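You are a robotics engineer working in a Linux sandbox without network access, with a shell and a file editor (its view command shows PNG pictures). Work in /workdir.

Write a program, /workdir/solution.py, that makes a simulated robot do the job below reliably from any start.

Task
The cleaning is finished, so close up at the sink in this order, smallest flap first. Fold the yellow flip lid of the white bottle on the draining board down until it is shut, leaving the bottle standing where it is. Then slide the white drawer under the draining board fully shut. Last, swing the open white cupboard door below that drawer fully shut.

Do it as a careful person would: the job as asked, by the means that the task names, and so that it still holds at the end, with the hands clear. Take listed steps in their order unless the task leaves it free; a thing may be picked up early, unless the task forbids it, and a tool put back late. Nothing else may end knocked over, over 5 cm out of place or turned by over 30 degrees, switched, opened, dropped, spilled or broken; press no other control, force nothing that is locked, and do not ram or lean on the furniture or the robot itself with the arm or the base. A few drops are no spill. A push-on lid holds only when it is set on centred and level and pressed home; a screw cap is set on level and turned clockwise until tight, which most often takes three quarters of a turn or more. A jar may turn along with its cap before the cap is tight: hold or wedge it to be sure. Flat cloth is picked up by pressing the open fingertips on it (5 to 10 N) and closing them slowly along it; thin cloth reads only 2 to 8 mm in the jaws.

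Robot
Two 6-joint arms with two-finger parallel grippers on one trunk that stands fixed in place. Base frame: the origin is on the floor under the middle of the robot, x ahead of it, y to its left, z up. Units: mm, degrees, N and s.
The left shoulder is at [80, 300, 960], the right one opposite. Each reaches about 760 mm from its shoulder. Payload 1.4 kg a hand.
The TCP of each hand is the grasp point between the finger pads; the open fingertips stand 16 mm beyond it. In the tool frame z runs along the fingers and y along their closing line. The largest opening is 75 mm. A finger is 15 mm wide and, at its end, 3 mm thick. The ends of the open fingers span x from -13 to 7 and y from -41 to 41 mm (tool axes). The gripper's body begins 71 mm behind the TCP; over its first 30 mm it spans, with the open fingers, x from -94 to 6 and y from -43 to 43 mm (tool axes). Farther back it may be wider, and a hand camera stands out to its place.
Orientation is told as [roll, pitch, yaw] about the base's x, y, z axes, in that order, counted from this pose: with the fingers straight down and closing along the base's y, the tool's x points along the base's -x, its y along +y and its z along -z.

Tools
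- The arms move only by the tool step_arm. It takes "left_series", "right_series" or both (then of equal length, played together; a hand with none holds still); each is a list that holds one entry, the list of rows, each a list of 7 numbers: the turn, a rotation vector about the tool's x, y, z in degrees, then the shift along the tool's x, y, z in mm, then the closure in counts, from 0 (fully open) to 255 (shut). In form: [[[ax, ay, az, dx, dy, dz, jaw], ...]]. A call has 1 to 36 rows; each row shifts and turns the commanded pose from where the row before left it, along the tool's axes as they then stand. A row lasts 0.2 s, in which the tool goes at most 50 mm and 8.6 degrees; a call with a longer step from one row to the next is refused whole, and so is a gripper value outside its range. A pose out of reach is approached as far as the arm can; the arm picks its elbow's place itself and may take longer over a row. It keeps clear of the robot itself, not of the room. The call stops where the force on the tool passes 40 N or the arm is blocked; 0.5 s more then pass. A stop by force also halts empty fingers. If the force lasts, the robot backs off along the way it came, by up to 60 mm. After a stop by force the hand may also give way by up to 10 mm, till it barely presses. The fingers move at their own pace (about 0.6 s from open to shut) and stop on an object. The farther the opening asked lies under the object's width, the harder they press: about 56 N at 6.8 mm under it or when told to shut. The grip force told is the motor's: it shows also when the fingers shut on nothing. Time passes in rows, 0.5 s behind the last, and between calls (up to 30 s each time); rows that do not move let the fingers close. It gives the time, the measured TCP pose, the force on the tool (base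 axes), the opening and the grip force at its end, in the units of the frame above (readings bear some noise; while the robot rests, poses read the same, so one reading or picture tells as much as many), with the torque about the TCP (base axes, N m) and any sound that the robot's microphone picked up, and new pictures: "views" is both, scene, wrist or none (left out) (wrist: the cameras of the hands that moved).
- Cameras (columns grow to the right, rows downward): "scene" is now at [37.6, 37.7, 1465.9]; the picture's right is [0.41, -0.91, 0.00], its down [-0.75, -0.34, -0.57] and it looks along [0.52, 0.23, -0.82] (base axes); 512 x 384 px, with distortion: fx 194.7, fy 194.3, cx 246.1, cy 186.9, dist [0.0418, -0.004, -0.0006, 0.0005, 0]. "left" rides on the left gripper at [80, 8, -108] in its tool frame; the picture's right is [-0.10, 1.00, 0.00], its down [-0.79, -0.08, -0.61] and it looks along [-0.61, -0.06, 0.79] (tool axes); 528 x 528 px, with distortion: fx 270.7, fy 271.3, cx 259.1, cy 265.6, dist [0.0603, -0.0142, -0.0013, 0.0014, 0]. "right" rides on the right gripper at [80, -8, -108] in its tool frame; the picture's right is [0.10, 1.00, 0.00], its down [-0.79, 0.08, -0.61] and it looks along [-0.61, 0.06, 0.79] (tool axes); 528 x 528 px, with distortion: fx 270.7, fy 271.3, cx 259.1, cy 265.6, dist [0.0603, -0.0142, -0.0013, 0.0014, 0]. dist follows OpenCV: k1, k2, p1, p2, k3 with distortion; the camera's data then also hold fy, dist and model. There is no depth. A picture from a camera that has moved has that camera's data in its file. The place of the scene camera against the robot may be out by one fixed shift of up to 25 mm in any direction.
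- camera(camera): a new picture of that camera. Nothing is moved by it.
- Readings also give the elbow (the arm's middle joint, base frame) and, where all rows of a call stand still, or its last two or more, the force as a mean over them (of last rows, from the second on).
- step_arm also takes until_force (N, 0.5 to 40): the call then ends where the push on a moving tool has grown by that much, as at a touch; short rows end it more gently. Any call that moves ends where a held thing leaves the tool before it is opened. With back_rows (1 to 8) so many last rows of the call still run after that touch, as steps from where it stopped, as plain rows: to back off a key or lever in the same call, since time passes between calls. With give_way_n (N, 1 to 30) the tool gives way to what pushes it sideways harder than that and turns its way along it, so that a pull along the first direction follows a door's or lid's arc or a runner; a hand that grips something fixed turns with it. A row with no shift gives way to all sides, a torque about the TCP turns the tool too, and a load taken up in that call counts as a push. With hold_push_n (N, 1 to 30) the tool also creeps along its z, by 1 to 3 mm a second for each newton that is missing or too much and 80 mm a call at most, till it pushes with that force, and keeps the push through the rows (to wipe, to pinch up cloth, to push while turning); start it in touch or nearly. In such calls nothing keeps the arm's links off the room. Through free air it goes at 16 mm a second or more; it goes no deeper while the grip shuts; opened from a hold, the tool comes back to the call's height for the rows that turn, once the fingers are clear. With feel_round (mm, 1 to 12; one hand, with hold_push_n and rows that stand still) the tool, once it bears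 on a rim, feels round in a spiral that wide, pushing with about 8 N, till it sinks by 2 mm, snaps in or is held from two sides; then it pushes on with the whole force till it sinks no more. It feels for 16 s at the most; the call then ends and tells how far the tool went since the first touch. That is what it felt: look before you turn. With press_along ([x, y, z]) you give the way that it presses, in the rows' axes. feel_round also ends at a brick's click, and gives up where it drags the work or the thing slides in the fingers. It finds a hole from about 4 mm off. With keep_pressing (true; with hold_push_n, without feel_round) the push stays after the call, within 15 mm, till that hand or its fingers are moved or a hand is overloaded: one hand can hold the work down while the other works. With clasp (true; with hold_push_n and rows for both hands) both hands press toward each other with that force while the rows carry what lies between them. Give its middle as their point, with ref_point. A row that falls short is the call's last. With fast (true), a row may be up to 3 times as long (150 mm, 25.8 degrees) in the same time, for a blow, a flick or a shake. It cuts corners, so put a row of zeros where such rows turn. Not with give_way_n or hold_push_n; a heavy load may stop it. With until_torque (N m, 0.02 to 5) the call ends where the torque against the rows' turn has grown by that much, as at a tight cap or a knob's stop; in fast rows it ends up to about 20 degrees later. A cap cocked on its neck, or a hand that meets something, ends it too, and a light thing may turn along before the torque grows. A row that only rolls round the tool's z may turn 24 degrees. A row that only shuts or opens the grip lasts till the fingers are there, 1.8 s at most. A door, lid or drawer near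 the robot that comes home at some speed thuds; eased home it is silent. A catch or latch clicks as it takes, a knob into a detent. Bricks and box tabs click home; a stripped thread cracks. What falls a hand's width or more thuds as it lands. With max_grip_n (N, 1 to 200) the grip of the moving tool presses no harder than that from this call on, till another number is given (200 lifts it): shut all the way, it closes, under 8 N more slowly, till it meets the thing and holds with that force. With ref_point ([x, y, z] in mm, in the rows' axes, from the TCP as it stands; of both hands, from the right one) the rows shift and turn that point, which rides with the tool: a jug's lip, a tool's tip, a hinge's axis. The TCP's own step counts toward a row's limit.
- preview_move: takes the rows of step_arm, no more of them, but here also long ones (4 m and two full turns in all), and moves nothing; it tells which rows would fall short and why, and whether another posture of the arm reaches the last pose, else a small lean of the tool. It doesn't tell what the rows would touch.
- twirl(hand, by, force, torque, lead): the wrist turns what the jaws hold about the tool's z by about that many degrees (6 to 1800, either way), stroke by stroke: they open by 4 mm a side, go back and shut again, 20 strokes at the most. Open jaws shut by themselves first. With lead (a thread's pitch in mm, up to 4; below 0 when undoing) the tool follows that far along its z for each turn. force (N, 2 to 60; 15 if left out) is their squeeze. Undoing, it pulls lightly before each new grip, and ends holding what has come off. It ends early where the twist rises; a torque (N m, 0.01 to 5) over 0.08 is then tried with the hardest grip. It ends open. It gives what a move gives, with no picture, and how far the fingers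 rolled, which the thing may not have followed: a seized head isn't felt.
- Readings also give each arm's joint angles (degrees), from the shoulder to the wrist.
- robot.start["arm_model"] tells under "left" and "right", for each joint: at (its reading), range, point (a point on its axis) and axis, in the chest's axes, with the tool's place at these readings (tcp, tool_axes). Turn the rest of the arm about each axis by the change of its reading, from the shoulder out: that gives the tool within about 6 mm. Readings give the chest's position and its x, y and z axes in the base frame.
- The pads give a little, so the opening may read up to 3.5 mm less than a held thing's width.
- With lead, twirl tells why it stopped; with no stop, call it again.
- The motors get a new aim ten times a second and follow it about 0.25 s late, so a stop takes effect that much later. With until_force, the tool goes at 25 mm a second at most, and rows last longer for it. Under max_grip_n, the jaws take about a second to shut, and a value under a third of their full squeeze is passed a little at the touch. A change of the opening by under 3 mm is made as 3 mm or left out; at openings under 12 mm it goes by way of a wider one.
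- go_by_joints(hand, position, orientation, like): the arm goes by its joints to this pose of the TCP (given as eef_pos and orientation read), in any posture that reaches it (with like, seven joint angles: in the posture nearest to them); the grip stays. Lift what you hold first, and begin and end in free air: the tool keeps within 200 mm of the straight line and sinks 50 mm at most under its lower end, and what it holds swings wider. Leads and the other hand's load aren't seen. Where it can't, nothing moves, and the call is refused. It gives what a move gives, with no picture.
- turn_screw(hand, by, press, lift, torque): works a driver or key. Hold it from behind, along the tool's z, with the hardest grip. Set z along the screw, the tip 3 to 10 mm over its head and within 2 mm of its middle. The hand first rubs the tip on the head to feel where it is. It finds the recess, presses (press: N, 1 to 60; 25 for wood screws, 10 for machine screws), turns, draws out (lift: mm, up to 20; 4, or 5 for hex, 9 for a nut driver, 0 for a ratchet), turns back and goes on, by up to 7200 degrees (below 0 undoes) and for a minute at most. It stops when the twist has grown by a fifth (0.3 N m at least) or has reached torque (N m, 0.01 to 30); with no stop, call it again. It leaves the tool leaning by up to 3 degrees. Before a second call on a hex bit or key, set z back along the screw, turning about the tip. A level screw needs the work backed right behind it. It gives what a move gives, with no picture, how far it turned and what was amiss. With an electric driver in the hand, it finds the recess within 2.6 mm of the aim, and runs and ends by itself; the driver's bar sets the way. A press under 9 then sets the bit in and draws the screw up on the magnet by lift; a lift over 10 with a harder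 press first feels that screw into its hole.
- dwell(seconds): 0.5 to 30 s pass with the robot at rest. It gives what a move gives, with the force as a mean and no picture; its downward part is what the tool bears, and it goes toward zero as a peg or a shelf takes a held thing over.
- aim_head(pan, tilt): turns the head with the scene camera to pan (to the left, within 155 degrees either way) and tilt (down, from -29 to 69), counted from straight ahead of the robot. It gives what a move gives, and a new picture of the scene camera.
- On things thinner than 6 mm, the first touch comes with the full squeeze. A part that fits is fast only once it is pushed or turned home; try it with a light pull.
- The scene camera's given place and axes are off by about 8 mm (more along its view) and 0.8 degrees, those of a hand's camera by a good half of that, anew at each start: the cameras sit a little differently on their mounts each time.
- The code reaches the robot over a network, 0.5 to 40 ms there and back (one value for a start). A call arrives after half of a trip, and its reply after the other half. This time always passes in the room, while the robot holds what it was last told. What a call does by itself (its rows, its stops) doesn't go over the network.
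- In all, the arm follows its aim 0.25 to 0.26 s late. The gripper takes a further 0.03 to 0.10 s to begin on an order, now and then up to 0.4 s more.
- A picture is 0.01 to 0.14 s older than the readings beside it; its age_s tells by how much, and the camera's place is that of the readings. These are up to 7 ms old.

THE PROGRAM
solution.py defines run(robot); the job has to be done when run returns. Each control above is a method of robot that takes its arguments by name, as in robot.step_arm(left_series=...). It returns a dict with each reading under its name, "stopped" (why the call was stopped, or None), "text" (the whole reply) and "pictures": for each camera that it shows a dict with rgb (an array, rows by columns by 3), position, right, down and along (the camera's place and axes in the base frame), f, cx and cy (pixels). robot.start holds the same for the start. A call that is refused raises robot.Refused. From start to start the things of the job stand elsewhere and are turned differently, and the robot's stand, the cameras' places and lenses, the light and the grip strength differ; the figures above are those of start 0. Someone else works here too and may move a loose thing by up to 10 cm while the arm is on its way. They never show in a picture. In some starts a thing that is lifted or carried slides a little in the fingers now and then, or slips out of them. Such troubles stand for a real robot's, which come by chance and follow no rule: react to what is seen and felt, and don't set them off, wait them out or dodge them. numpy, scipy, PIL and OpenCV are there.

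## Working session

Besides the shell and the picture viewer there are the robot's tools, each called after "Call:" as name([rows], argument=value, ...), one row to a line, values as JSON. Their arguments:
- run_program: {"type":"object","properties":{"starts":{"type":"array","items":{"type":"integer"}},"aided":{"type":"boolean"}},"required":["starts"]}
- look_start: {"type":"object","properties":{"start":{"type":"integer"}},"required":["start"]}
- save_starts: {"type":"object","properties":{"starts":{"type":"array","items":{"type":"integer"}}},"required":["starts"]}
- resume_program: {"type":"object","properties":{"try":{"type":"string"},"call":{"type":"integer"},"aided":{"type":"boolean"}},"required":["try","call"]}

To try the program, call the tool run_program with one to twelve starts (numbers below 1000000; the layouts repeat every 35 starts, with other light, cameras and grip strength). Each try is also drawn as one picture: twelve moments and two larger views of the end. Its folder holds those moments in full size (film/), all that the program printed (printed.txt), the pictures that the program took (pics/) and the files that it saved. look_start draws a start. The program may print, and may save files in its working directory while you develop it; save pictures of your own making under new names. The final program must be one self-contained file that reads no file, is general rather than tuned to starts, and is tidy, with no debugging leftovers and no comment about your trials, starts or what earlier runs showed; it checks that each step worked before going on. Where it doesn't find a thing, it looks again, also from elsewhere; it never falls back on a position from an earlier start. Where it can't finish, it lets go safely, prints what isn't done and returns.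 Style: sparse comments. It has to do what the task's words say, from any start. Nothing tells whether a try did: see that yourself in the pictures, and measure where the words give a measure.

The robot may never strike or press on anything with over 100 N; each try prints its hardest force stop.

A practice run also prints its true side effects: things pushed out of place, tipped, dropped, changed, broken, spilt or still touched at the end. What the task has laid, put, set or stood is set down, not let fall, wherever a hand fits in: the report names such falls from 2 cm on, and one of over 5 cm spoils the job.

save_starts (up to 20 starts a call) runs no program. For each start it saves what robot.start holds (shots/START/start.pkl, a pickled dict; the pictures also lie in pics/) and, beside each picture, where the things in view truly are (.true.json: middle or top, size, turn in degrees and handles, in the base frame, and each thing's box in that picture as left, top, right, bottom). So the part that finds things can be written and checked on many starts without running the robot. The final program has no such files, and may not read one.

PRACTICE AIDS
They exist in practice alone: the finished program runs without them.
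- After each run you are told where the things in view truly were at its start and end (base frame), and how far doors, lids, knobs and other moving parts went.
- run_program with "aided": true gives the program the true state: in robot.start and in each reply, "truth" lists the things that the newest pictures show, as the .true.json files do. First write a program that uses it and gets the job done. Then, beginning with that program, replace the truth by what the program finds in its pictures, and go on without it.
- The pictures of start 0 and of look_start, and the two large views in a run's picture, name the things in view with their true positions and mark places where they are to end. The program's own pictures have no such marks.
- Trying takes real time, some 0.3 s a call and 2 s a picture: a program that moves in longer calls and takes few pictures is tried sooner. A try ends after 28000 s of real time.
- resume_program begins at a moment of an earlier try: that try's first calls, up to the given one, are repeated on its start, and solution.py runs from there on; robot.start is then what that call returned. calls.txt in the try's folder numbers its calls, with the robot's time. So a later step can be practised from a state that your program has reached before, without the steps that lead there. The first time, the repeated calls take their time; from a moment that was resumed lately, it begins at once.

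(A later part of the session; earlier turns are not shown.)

Call:
run_program(starts=[3995,4007,4008,4010,4011,4012,4013,4016,4018,4019,4020,4021], aided=false)

```text
start 3995: the program ran to its end; ended at 137 s after 72 calls; force stops 0; side effects: none; picture: runs/039_start3995/film.png
truly, at the start (base frame, mm): cream cleaner flip lid middle [612.0, 503.0, 1085.0], turned to 100.0 degrees (shut 0.0, open 150.0); sink drawer middle [578.0, 384.0, 734.0], slid to 60.0 (shut 0.0, open 334.0); sink left door middle [457.0, 275.0, 390.0], turned to 20.0 degrees (shut 0.0, open 95.0); sink plug middle [433.0, 408.0, 719.0], turned -135.0 degrees; cream cleaner middle [593.0, 522.0, 962.0], turned -135.0 degrees; dish brush middle [695.0, 359.0, 724.0], turned -135.0 degrees; glass cleaner trigger middle [644.0, 653.0, 1016.0], turned to -0.0 degrees (shut 0.0, open 22.0)
truly, at the end (base frame, mm): cream cleaner flip lid middle [592.0, 522.0, 1069.0], turned to -0.0 degrees (shut 0.0, open 150.0); sink drawer middle [620.0, 426.0, 734.0], slid to 0.0 (shut 0.0, open 334.0); sink left door middle [513.0, 318.0, 390.0], turned to 0.0 degrees (shut 0.0, open 95.0); dresser right drawer middle [273.0, 781.0, 750.0], slid to 0.0 (shut 0.0, open 322.0); cream cleaner middle [592.0, 522.0, 962.0], turned -135.0 degrees
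truly, parts that move: cream cleaner flip lid turns from 0 (shut) to 150 (open) degrees: 100 at the start, -0 to 100 on the way, -0 at the end; sink drawer slides from 0 (shut) to 334 (open) mm: 60 at the start, -0 to 60 on the way, 0 at the end; sink left door turns from 0 (shut) to 95 (open) degrees: 20 at the start, 0 to 20 on the way, 0 at the end; glass cleaner trigger turns from 0 (shut) to 22 (open) degrees: -0 at the start, -0 to -0 on the way, -0 at the end; dresser right drawer slides from 0 (shut) to 322 (open) mm: 0 at the start, 0 to 0 on the way, 0 at the end; bike cleaner trigger turns from 0 (shut) to 22 (open) degrees: -0 at the start, -0 to -0 on the way, -0 at the end; chain oil button slides from 0 (shut) to 4 (open) mm: -0 at the start, -0 to -0 on the way, -0 at the end; sink middle door turns from 0 (shut) to 95 (open) degrees: 0 at the start, 0 to 0 on the way, 0 at the end
The lid, the drawer and the door are shut.

start 4007: the program ran to its end; ended at 138 s after 75 calls; force stops 0; side effects: none; picture: runs/039_start4007/film.png
truly, at the start (base frame, mm): cream cleaner flip lid middle [720.0, 90.0, 1085.0], turned to 100.0 degrees (shut 0.0, open 150.0); sink drawer middle [680.0, 63.0, 734.0], slid to 60.0 (shut 0.0, open 334.0); sink left door middle [518.0, 71.0, 390.0], turned to 20.0 degrees (shut 0.0, open 95.0); cream cleaner middle [720.0, 117.0, 962.0], turned -180.0 degrees; nail brush middle [745.0, 163.0, 721.0], turned -90.0 degrees; dish brush middle [745.0, -38.0, 724.0], turned -180.0 degrees
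truly, at the end (base frame, mm): cream cleaner flip lid middle [720.0, 117.0, 1069.0], turned to -0.0 degrees (shut 0.0, open 150.0); sink drawer middle [740.0, 63.0, 734.0], slid to 0.0 (shut 0.0, open 334.0); sink left door middle [587.0, 62.0, 390.0], turned to -0.0 degrees (shut 0.0, open 95.0)
truly, parts that move: cream cleaner flip lid turns from 0 (shut) to 150 (open) degrees: 100 at the start, -0 to 100 on the way, -0 at the end; sink drawer slides from 0 (shut) to 334 (open) mm: 60 at the start, 0 to 60 on the way, 0 at the end; sink left door turns from 0 (shut) to 95 (open) degrees: 20 at the start, 0 to 20 on the way, -0 at the end; glass cleaner trigger turns from 0 (shut) to 22 (open) degrees: -0 at the start, -0 to -0 on the way, -0 at the end; bike cleaner trigger turns from 0 (shut) to 22 (open) degrees: -0 at the start, -0 to -0 on the way, -0 at the end; chain oil button slides from 0 (shut) to 4 (open) mm: -0 at the start, -0 to -0 on the way, -0 at the end; sink middle door turns from 0 (shut) to 95 (open) degrees: 0 at the start, 0 to 0 on the way, 0 at the end
The lid, the drawer and the door are shut.

start 4008: the program ran to its end; ended at 110 s after 54 calls; force stops 0; side effects: none; picture: runs/039_start4008/film.png
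truly, at the start (base frame, mm): cream cleaner flip lid middle [611.0, 431.0, 1085.0], turned to 100.0 degrees (shut 0.0, open 150.0); sink drawer middle [578.0, 313.0, 734.0], slid to 60.0 (shut 0.0, open 334.0); sink left door middle [457.0, 204.0, 390.0], turned to 20.0 degrees (shut 0.0, open 95.0); sink plug middle [433.0, 338.0, 719.0], turned -135.0 degrees; cream cleaner middle [592.0, 450.0, 962.0], turned -135.0 degrees; dish brush middle [695.0, 288.0, 724.0], turned -135.0 degrees; glass cleaner trigger middle [643.0, 581.0, 1016.0], turned to -0.0 degrees (shut 0.0, open 22.0); glass cleaner middle [668.0, 599.0, 961.0], turned -55.0 degrees; dresser right drawer middle [273.0, 710.0, 750.0], slid to 0.0 (shut 0.0, open 322.0); bike cleaner middle [770.0, 524.0, 1001.0], turned -55.0 degrees
truly, at the end (base frame, mm): cream cleaner flip lid middle [592.0, 451.0, 1069.0], turned to -0.0 degrees (shut 0.0, open 150.0); sink drawer middle [620.0, 355.0, 734.0], slid to 0.0 (shut 0.0, open 334.0); sink left door middle [513.0, 247.0, 390.0], turned to 0.0 degrees (shut 0.0, open 95.0); dresser right drawer middle [273.0, 710.0, 750.0], slid to 0.0 (shut 0.0, open 322.0); cream cleaner middle [592.0, 450.0, 962.0], turned -135.0 degrees
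truly, parts that move: cream cleaner flip lid turns from 0 (shut) to 150 (open) degrees: 100 at the start, -0 to 100 on the way, -0 at the end; sink drawer slides from 0 (shut) to 334 (open) mm: 60 at the start, -0 to 60 on the way, 0 at the end; sink left door turns from 0 (shut) to 95 (open) degrees: 20 at the start, 0 to 20 on the way, 0 at the end; glass cleaner trigger turns from 0 (shut) to 22 (open) degrees: -0 at the start, -0 to -0 on the way, -0 at the end; dresser right drawer slides from 0 (shut) to 322 (open) mm: 0 at the start, 0 to 0 on the way, 0 at the end; bike cleaner trigger turns from 0 (shut) to 22 (open) degrees: -0 at the start, -0 to -0 on the way, -0 at the end; chain oil button slides from 0 (shut) to 4 (open) mm: -0 at the start, -0 to -0 on the way, -0 at the end; sink middle door turns from 0 (shut) to 95 (open) degrees: 0 at the start, 0 to 0 on the way, 0 at the end
The lid, the drawer and the door are shut.

start 4010: the program ran to its end; ended at 110 s after 54 calls; force stops 0; side effects: none; picture: runs/039_start4010/film.png
truly, at the start (base frame, mm): cream cleaner flip lid middle [670.0, 131.0, 1085.0], turned to 100.0 degrees (shut 0.0, open 150.0); sink drawer middle [630.0, 113.0, 734.0], slid to 60.0 (shut 0.0, open 334.0); sink left door middle [468.0, 121.0, 390.0], turned to 20.0 degrees (shut 0.0, open 95.0); cream cleaner middle [670.0, 158.0, 962.0], turned -180.0 degrees; nail brush middle [695.0, 213.0, 721.0], turned -90.0 degrees; dish brush middle [695.0, 12.0, 724.0], turned -180.0 degrees; glass cleaner trigger middle [799.0, 214.0, 1016.0], turned to -0.0 degrees (shut 0.0, open 22.0); sink middle door middle [537.0, -293.0, 467.0], turned to 0.0 degrees (shut 0.0, open 95.0)
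truly, at the end (base frame, mm): cream cleaner flip lid middle [670.0, 158.0, 1069.0], turned to -0.0 degrees (shut 0.0, open 150.0); sink drawer middle [690.0, 113.0, 734.0], slid to -0.0 (shut 0.0, open 334.0); sink left door middle [537.0, 112.0, 390.0], turned to 0.0 degrees (shut 0.0, open 95.0)
truly, parts that move: cream cleaner flip lid turns from 0 (shut) to 150 (open) degrees: 100 at the start, -0 to 100 on the way, -0 at the end; sink drawer slides from 0 (shut) to 334 (open) mm: 60 at the start, -0 to 60 on the way, -0 at the end; sink left door turns from 0 (shut) to 95 (open) degrees: 20 at the start, 0 to 20 on the way, 0 at the end; glass cleaner trigger turns from 0 (shut) to 22 (open) degrees: -0 at the start, -0 to -0 on the way, -0 at the end; sink middle door turns from 0 (shut) to 95 (open) degrees: 0 at the start, 0 to 0 on the way, 0 at the end; bike cleaner trigger turns from 0 (shut) to 22 (open) degrees: -0 at the start, -0 to -0 on the way, -0 at the end; chain oil button slides from 0 (shut) to 4 (open) mm: -0 at the start, -0 to -0 on the way, -0 at the end
The lid, the drawer and the door are shut.

start 4011: the program ran to its end; ended at 118 s after 63 calls; force stops 0; side effects: none; picture: runs/039_start4011/film.png
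truly, at the start (base frame, mm): cream cleaner flip lid middle [620.0, 511.0, 1085.0], turned to 100.0 degrees (shut 0.0, open 150.0); sink drawer middle [578.0, 384.0, 734.0], slid to 60.0 (shut 0.0, open 334.0); sink left door middle [457.0, 275.0, 390.0], turned to 20.0 degrees (shut 0.0, open 95.0); sink plug middle [433.0, 408.0, 719.0], turned -135.0 degrees; cream cleaner middle [601.0, 530.0, 962.0], turned -135.0 degrees; dish brush middle [695.0, 359.0, 724.0], turned -135.0 degrees
truly, at the end (base frame, mm): cream cleaner flip lid middle [601.0, 531.0, 1069.0], turned to -0.0 degrees (shut 0.0, open 150.0); sink drawer middle [620.0, 426.0, 734.0], slid to 0.0 (shut 0.0, open 334.0); sink left door middle [513.0, 318.0, 390.0], turned to 0.0 degrees (shut 0.0, open 95.0); descaler spray trigger middle [168.0, 856.0, 1062.0], turned to -0.0 degrees (shut 0.0, open 22.0); descaler spray middle [193.0, 873.0, 1000.0], turned -55.0 degrees; dresser right drawer middle [273.0, 781.0, 750.0], slid to 0.0 (shut 0.0, open 322.0); cream cleaner middle [601.0, 530.0, 962.0], turned -135.0 degrees
truly, parts that move: cream cleaner flip lid turns from 0 (shut) to 150 (open) degrees: 100 at the start, -0 to 100 on the way, -0 at the end; sink drawer slides from 0 (shut) to 334 (open) mm: 60 at the start, -0 to 60 on the way, 0 at the end; sink left door turns from 0 (shut) to 95 (open) degrees: 20 at the start, 0 to 20 on the way, 0 at the end; descaler spray trigger turns from 0 (shut) to 22 (open) degrees: -0 at the start, -0 to -0 on the way, -0 at the end; dresser right drawer slides from 0 (shut) to 322 (open) mm: 0 at the start, 0 to 0 on the way, 0 at the end; bike cleaner trigger turns from 0 (shut) to 22 (open) degrees: -0 at the start, -0 to -0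 on the way, -0 at the end; glass cleaner trigger turns from 0 (shut) to 22 (open) degrees: -0 at the start, -0 to -0 on the way, -0 at the end; chain oil button slides from 0 (shut) to 4 (open) mm: -0 at the start, -0 to -0 on the way, -0 at the end
The lid, the drawer and the door are shut.

start 4012: the program ran to its end; ended at 117 s after 60 calls; force stops 0; side effects: none; picture: runs/039_start4012/film.png
truly, at the start (base frame, mm): cream cleaner flip lid middle [593.0, 413.0, 1085.0], turned to 100.0 degrees (shut 0.0, open 150.0); sink drawer middle [578.0, 313.0, 734.0], slid to 60.0 (shut 0.0, open 334.0); sink left door middle [457.0, 204.0, 390.0], turned to 20.0 degrees (shut 0.0, open 95.0); sink plug middle [433.0, 338.0, 719.0], turned -135.0 degrees; cream cleaner middle [574.0, 433.0, 962.0], turned -135.0 degrees; dish brush middle [695.0, 288.0, 724.0], turned -135.0 degrees; glass cleaner trigger middle [625.0, 564.0, 1016.0], turned to -0.0 degrees (shut 0.0, open 22.0); glass cleaner middle [650.0, 581.0, 961.0], turned -55.0 degrees; bike cleaner middle [753.0, 507.0, 1001.0], turned -55.0 degrees; bike cleaner trigger middle [728.0, 489.0, 1096.0], turned to -0.0 degrees (shut 0.0, open 22.0); dresser right drawer middle [273.0, 710.0, 750.0], slid to 0.0 (shut 0.0, open 322.0)
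truly, at the end (base frame, mm): cream cleaner flip lid middle [574.0, 433.0, 1069.0], turned to -0.0 degrees (shut 0.0, open 150.0); sink drawer middle [620.0, 355.0, 734.0], slid to 0.0 (shut 0.0, open 334.0); sink left door middle [513.0, 247.0, 390.0], turned to 0.0 degrees (shut 0.0, open 95.0); descaler spray middle [193.0, 802.0, 1000.0], turned -55.0 degrees; dresser right drawer middle [273.0, 710.0, 750.0], slid to 0.0 (shut 0.0, open 322.0); cream cleaner middle [574.0, 433.0, 962.0], turned -135.0 degrees; steel pot lid middle [513.0, 760.0, 911.0], turned -135.0 degrees
truly, parts that move: cream cleaner flip lid turns from 0 (shut) to 150 (open) degrees: 100 at the start, -0 to 100 on the way, -0 at the end; sink drawer slides from 0 (shut) to 334 (open) mm: 60 at the start, -0 to 60 on the way, 0 at the end; sink left door turns from 0 (shut) to 95 (open) degrees: 20 at the start, 0 to 20 on the way, 0 at the end; glass cleaner trigger turns from 0 (shut) to 22 (open) degrees: -0 at the start, -0 to -0 on the way, -0 at the end; bike cleaner trigger turns from 0 (shut) to 22 (open) degrees: -0 at the start, -0 to -0 on the way, -0 at the end; dresser right drawer slides from 0 (shut) to 322 (open) mm: 0 at the start, 0 to 0 on the way, 0 at the end; descaler spray trigger turns from 0 (shut) to 22 (open) degrees: -0 at the start, -0 to -0 on the way, -0 at the end; chain oil button slides from 0 (shut) to 4 (open) mm: -0 at the start, -0 to -0 on the way, -0 at the end
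The lid, the drawer and the door are shut.

start 4013: the program ran to its end; ended at 136 s after 65 calls; force stops 0; side effects: none; picture: runs/039_start4013/film.png
truly, at the start (base frame, mm): cream cleaner flip lid middle [720.0, -13.0, 1085.0], turned to 100.0 degrees (shut 0.0, open 150.0); sink drawer middle [680.0, -37.0, 734.0], slid to 60.0 (shut 0.0, open 334.0); sink left door middle [518.0, -29.0, 390.0], turned to 20.0 degrees (shut 0.0, open 95.0); dish brush middle [745.0, -138.0, 724.0], turned -180.0 degrees; dresser right drawer middle [745.0, 459.0, 750.0], slid to 0.0 (shut 0.0, open 322.0); cream cleaner middle [720.0, 14.0, 962.0], turned -180.0 degrees
truly, at the end (base frame, mm): cream cleaner flip lid middle [720.0, 14.0, 1069.0], turned to -0.0 degrees (shut 0.0, open 150.0); sink drawer middle [740.0, -37.0, 734.0], slid to 0.0 (shut 0.0, open 334.0); sink left door middle [587.0, -38.0, 390.0], turned to -0.0 degrees (shut 0.0, open 95.0)
truly, parts that move: cream cleaner flip lid turns from 0 (shut) to 150 (open) degrees: 100 at the start, -0 to 100 on the way, -0 at the end; sink drawer slides from 0 (shut) to 334 (open) mm: 60 at the start, -0 to 60 on the way, 0 at the end; sink left door turns from 0 (shut) to 95 (open) degrees: 20 at the start, 0 to 20 on the way, -0 at the end; dresser right drawer slides from 0 (shut) to 322 (open) mm: 0 at the start, 0 to 0 on the way, 0 at the end; bike cleaner trigger turns from 0 (shut) to 22 (open) degrees: -0 at the start, -0 to -0 on the way, -0 at the end; glass cleaner trigger turns from 0 (shut) to 22 (open) degrees: -0 at the start, -0 to -0 on the way, -0 at the end; chain oil button slides from 0 (shut) to 4 (open) mm: -0 at the start, -0 to -0 on the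 way, -0 at the end; sink middle door turns from 0 (shut) to 95 (open) degrees: 0 at the start, 0 to 0 on the way, 0 at the end
The lid, the drawer and the door are shut.

start 4016: the program ran to its end; ended at 121 s after 60 calls; force stops 0; side effects: none; picture: runs/039_start4016/film.png
truly, at the start (base frame, mm): cream cleaner flip lid middle [613.0, 73.0, 1085.0], turned to 100.0 degrees (shut 0.0, open 150.0); sink drawer middle [630.0, 13.0, 734.0], slid to 60.0 (shut 0.0, open 334.0); sink left door middle [468.0, 21.0, 390.0], turned to 20.0 degrees (shut 0.0, open 95.0); cream cleaner middle [613.0, 100.0, 962.0], turned -180.0 degrees; dish brush middle [695.0, -88.0, 724.0], turned -180.0 degrees; dresser right drawer middle [695.0, 509.0, 750.0], slid to 0.0 (shut 0.0, open 322.0); glass cleaner trigger middle [742.0, 156.0, 1016.0], turned to -0.0 degrees (shut 0.0, open 22.0); glass cleaner middle [772.0, 151.0, 961.0], turned -100.0 degrees; sink middle door middle [537.0, -393.0, 467.0], turned to 0.0 degrees (shut 0.0, open 95.0)
truly, at the end (base frame, mm): cream cleaner flip lid middle [613.0, 100.0, 1069.0], turned to -0.0 degrees (shut 0.0, open 150.0); sink drawer middle [690.0, 13.0, 734.0], slid to 0.0 (shut 0.0, open 334.0); sink left door middle [537.0, 12.0, 390.0], turned to 0.0 degrees (shut 0.0, open 95.0)
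truly, parts that move: cream cleaner flip lid turns from 0 (shut) to 150 (open) degrees: 100 at the start, -0 to 100 on the way, -0 at the end; sink drawer slides from 0 (shut) to 334 (open) mm: 60 at the start, -0 to 60 on the way, 0 at the end; sink left door turns from 0 (shut) to 95 (open) degrees: 20 at the start, 0 to 20 on the way, 0 at the end; dresser right drawer slides from 0 (shut) to 322 (open) mm: 0 at the start, 0 to 0 on the way, 0 at the end; glass cleaner trigger turns from 0 (shut) to 22 (open) degrees: -0 at the start, -0 to -0 on the way, -0 at the end; sink middle door turns from 0 (shut) to 95 (open) degrees: 0 at the start, 0 to 0 on the way, 0 at the end; bike cleaner trigger turns from 0 (shut) to 22 (open) degrees: -0 at the start, -0 to -0 on the way, -0 at the end; chain oil button slides from 0 (shut) to 4 (open) mm: -0 at the start, -0 to -0 on the way, -0 at the end
The lid, the drawer and the door are shut.

start 4018: the program ran to its end; ended at 125 s after 65 calls; force stops 0; side effects: none; picture: runs/039_start4018/film.png
truly, at the start (base frame, mm): cream cleaner flip lid middle [749.0, 223.0, 1085.0], turned to 100.0 degrees (shut 0.0, open 150.0); sink drawer middle [680.0, 163.0, 734.0], slid to 60.0 (shut 0.0, open 334.0); sink left door middle [518.0, 171.0, 390.0], turned to 20.0 degrees (shut 0.0, open 95.0); cream cleaner middle [749.0, 250.0, 962.0], turned -180.0 degrees; nail brush middle [745.0, 263.0, 721.0], turned -90.0 degrees; dish brush middle [745.0, 62.0, 724.0], turned -180.0 degrees
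truly, at the end (base frame, mm): cream cleaner flip lid middle [749.0, 250.0, 1069.0], turned to -0.0 degrees (shut 0.0, open 150.0); sink drawer middle [740.0, 163.0, 734.0], slid to 0.0 (shut 0.0, open 334.0); sink left door middle [587.0, 162.0, 390.0], turned to 0.0 degrees (shut 0.0, open 95.0)
truly, parts that move: cream cleaner flip lid turns from 0 (shut) to 150 (open) degrees: 100 at the start, -0 to 100 on the way, -0 at the end; sink drawer slides from 0 (shut) to 334 (open) mm: 60 at the start, 0 to 60 on the way, 0 at the end; sink left door turns from 0 (shut) to 95 (open) degrees: 20 at the start, 0 to 20 on the way, 0 at the end; bike cleaner trigger turns from 0 (shut) to 22 (open) degrees: -0 at the start, -0 to -0 on the way, -0 at the end; glass cleaner trigger turns from 0 (shut) to 22 (open) degrees: -0 at the start, -0 to -0 on the way, -0 at the end; chain oil button slides from 0 (shut) to 4 (open) mm: -0 at the start, -0 to -0 on the way, -0 at the end; sink middle door turns from 0 (shut) to 95 (open) degrees: 0 at the start, 0 to 0 on the way, 0 at the end
The lid, the drawer and the door are shut.

start 4019: the program ran to its end; ended at 128 s after 64 calls; force stops 0; side effects: none; picture: runs/039_start4019/film.png
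truly, at the start (base frame, mm): cream cleaner flip lid middle [670.0, 126.0, 1085.0], turned to 100.0 degrees (shut 0.0, open 150.0); sink drawer middle [630.0, 113.0, 734.0], slid to 60.0 (shut 0.0, open 334.0); sink left door middle [468.0, 121.0, 390.0], turned to 20.0 degrees (shut 0.0, open 95.0); cream cleaner middle [670.0, 153.0, 962.0], turned -180.0 degrees; nail brush middle [695.0, 213.0, 721.0], turned -90.0 degrees; dish brush middle [695.0, 12.0, 724.0], turned -180.0 degrees; glass cleaner trigger middle [799.0, 209.0, 1016.0], turned to -0.0 degrees (shut 0.0, open 22.0); sink middle door middle [537.0, -293.0, 467.0], turned to 0.0 degrees (shut 0.0, open 95.0); dresser right drawer middle [695.0, 609.0, 750.0], slid to 0.0 (shut 0.0, open 322.0)
truly, at the end (base frame, mm): cream cleaner flip lid middle [670.0, 153.0, 1069.0], turned to -0.0 degrees (shut 0.0, open 150.0); sink drawer middle [690.0, 113.0, 734.0], slid to 0.0 (shut 0.0, open 334.0); sink left door middle [537.0, 112.0, 390.0], turned to -0.0 degrees (shut 0.0, open 95.0)
truly, parts that move: cream cleaner flip lid turns from 0 (shut) to 150 (open) degrees: 100 at the start, -0 to 100 on the way, -0 at the end; sink drawer slides from 0 (shut) to 334 (open) mm: 60 at the start, 0 to 60 on the way, 0 at the end; sink left door turns from 0 (shut) to 95 (open) degrees: 20 at the start, 0 to 20 on the way, -0 at the end; glass cleaner trigger turns from 0 (shut) to 22 (open) degrees: -0 at the start, -0 to -0 on the way, -0 at the end; sink middle door turns from 0 (shut) to 95 (open) degrees: 0 at the start, 0 to 0 on the way, 0 at the end; dresser right drawer slides from 0 (shut) to 322 (open) mm: 0 at the start, 0 to 0 on the way, 0 at the end; bike cleaner trigger turns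 from 0 (shut) to 22 (open) degrees: -0 at the start, -0 to -0 on the way, -0 at the end; chain oil button slides from 0 (shut) to 4 (open) mm: -0 at the start, -0 to -0 on the way, -0 at the end
The lid, the drawer and the door are shut.

start 4020: the program ran to its end; ended at 124 s after 64 calls; force stops 0; side effects: none; picture: runs/039_start4020/film.png
truly, at the start (base frame, mm): cream cleaner flip lid middle [486.0, 518.0, 1085.0], turned to 100.0 degrees (shut 0.0, open 150.0); sink drawer middle [472.0, 419.0, 734.0], slid to 60.0 (shut 0.0, open 334.0); sink left door middle [351.0, 311.0, 390.0], turned to 20.0 degrees (shut 0.0, open 95.0); sink plug middle [327.0, 444.0, 719.0], turned -135.0 degrees; dish brush middle [589.0, 394.0, 724.0], turned -135.0 degrees; glass cleaner trigger middle [518.0, 668.0, 1016.0], turned to -0.0 degrees (shut 0.0, open 22.0); bike cleaner middle [645.0, 611.0, 1001.0], turned -55.0 degrees; glass cleaner middle [543.0, 686.0, 961.0], turned -55.0 degrees; bike cleaner trigger middle [620.0, 594.0, 1096.0], turned to -0.0 degrees (shut 0.0, open 22.0); chain oil middle [753.0, 534.0, 970.0], turned -55.0 degrees
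truly, at the end (base frame, mm): cream cleaner flip lid middle [466.0, 538.0, 1069.0], turned to -0.0 degrees (shut 0.0, open 150.0); sink drawer middle [514.0, 461.0, 734.0], slid to 0.0 (shut 0.0, open 334.0); sink left door middle [407.0, 353.0, 390.0], turned to 0.0 degrees (shut 0.0, open 95.0); cream cleaner middle [467.0, 537.0, 962.0], turned -135.0 degrees; glass cleaner trigger middle [518.0, 668.0, 1016.0], turned to -0.0 degrees (shut 0.0, open 22.0); dresser right drawer middle [167.0, 816.0, 750.0], slid to 0.0 (shut 0.0, open 322.0); descaler spray trigger middle [62.0, 891.0, 1062.0], turned to -0.0 degrees (shut 0.0, open 22.0); glass cleaner middle [543.0, 686.0, 961.0], turned -55.0 degrees; descaler spray middle [87.0, 908.0, 1000.0], turned -55.0 degrees
truly, parts that move: cream cleaner flip lid turns from 0 (shut) to 150 (open) degrees: 100 at the start, -0 to 100 on the way, -0 at the end; sink drawer slides from 0 (shut) to 334 (open) mm: 60 at the start, -0 to 60 on the way, 0 at the end; sink left door turns from 0 (shut) to 95 (open) degrees: 20 at the start, 0 to 20 on the way, 0 at the end; glass cleaner trigger turns from 0 (shut) to 22 (open) degrees: -0 at the start, -0 to -0 on the way, -0 at the end; bike cleaner trigger turns from 0 (shut) to 22 (open) degrees: -0 at the start, -0 to -0 on the way, -0 at the end; dresser right drawer slides from 0 (shut) to 322 (open) mm: 0 at the start, 0 to 0 on the way, 0 at the end; descaler spray trigger turns from 0 (shut) to 22 (open) degrees: -0 at the start, -0 to -0 on the way, -0 at the end; chain oil button slides from 0 (shut) to 4 (open) mm: -0 at the start, -0 to -0 on the way, -0 at the end
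The lid, the drawer and the door are shut.

start 4021: the program ran to its end; ended at 130 s after 66 calls; force stops 0; side effects: none; picture: runs/039_start4021/film.png
truly, at the start (base frame, mm): cream cleaner flip lid middle [632.0, 452.0, 1085.0], turned to 100.0 degrees (shut 0.0, open 150.0); sink drawer middle [578.0, 313.0, 734.0], slid to 60.0 (shut 0.0, open 334.0); sink left door middle [457.0, 204.0, 390.0], turned to 20.0 degrees (shut 0.0, open 95.0); sink plug middle [433.0, 338.0, 719.0], turned -135.0 degrees; cream cleaner middle [612.0, 471.0, 962.0], turned -135.0 degrees; dish brush middle [695.0, 288.0, 724.0], turned -135.0 degrees; glass cleaner trigger middle [663.0, 602.0, 1016.0], turned to -0.0 degrees (shut 0.0, open 22.0); glass cleaner middle [688.0, 619.0, 961.0], turned -55.0 degrees
truly, at the end (base frame, mm): cream cleaner flip lid middle [612.0, 471.0, 1069.0], turned to -0.0 degrees (shut 0.0, open 150.0); sink drawer middle [620.0, 355.0, 734.0], slid to 0.0 (shut 0.0, open 334.0); sink left door middle [513.0, 247.0, 390.0], turned to 0.0 degrees (shut 0.0, open 95.0); descaler spray middle [193.0, 802.0, 1000.0], turned -55.0 degrees; dresser right drawer middle [273.0, 710.0, 750.0], slid to 0.0 (shut 0.0, open 322.0); steel pot lid middle [513.0, 760.0, 911.0], turned -135.0 degrees
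truly, parts that move: cream cleaner flip lid turns from 0 (shut) to 150 (open) degrees: 100 at the start, -0 to 100 on the way, -0 at the end; sink drawer slides from 0 (shut) to 334 (open) mm: 60 at the start, 0 to 60 on the way, 0 at the end; sink left door turns from 0 (shut) to 95 (open) degrees: 20 at the start, 0 to 20 on the way, 0 at the end; glass cleaner trigger turns from 0 (shut) to 22 (open) degrees: -0 at the start, -0 to -0 on the way, -0 at the end; descaler spray trigger turns from 0 (shut) to 22 (open) degrees: -0 at the start, -0 to -0 on the way, -0 at the end; dresser right drawer slides from 0 (shut) to 322 (open) mm: 0 at the start, 0 to 0 on the way, 0 at the end; bike cleaner trigger turns from 0 (shut) to 22 (open) degrees: -0 at the start, -0 to -0 on the way, -0 at the end; chain oil button slides from 0 (shut) to 4 (open) mm: -0 at the start, -0 to -0 on the way, -0 at the end
The lid, the drawer and the door are shut.
```

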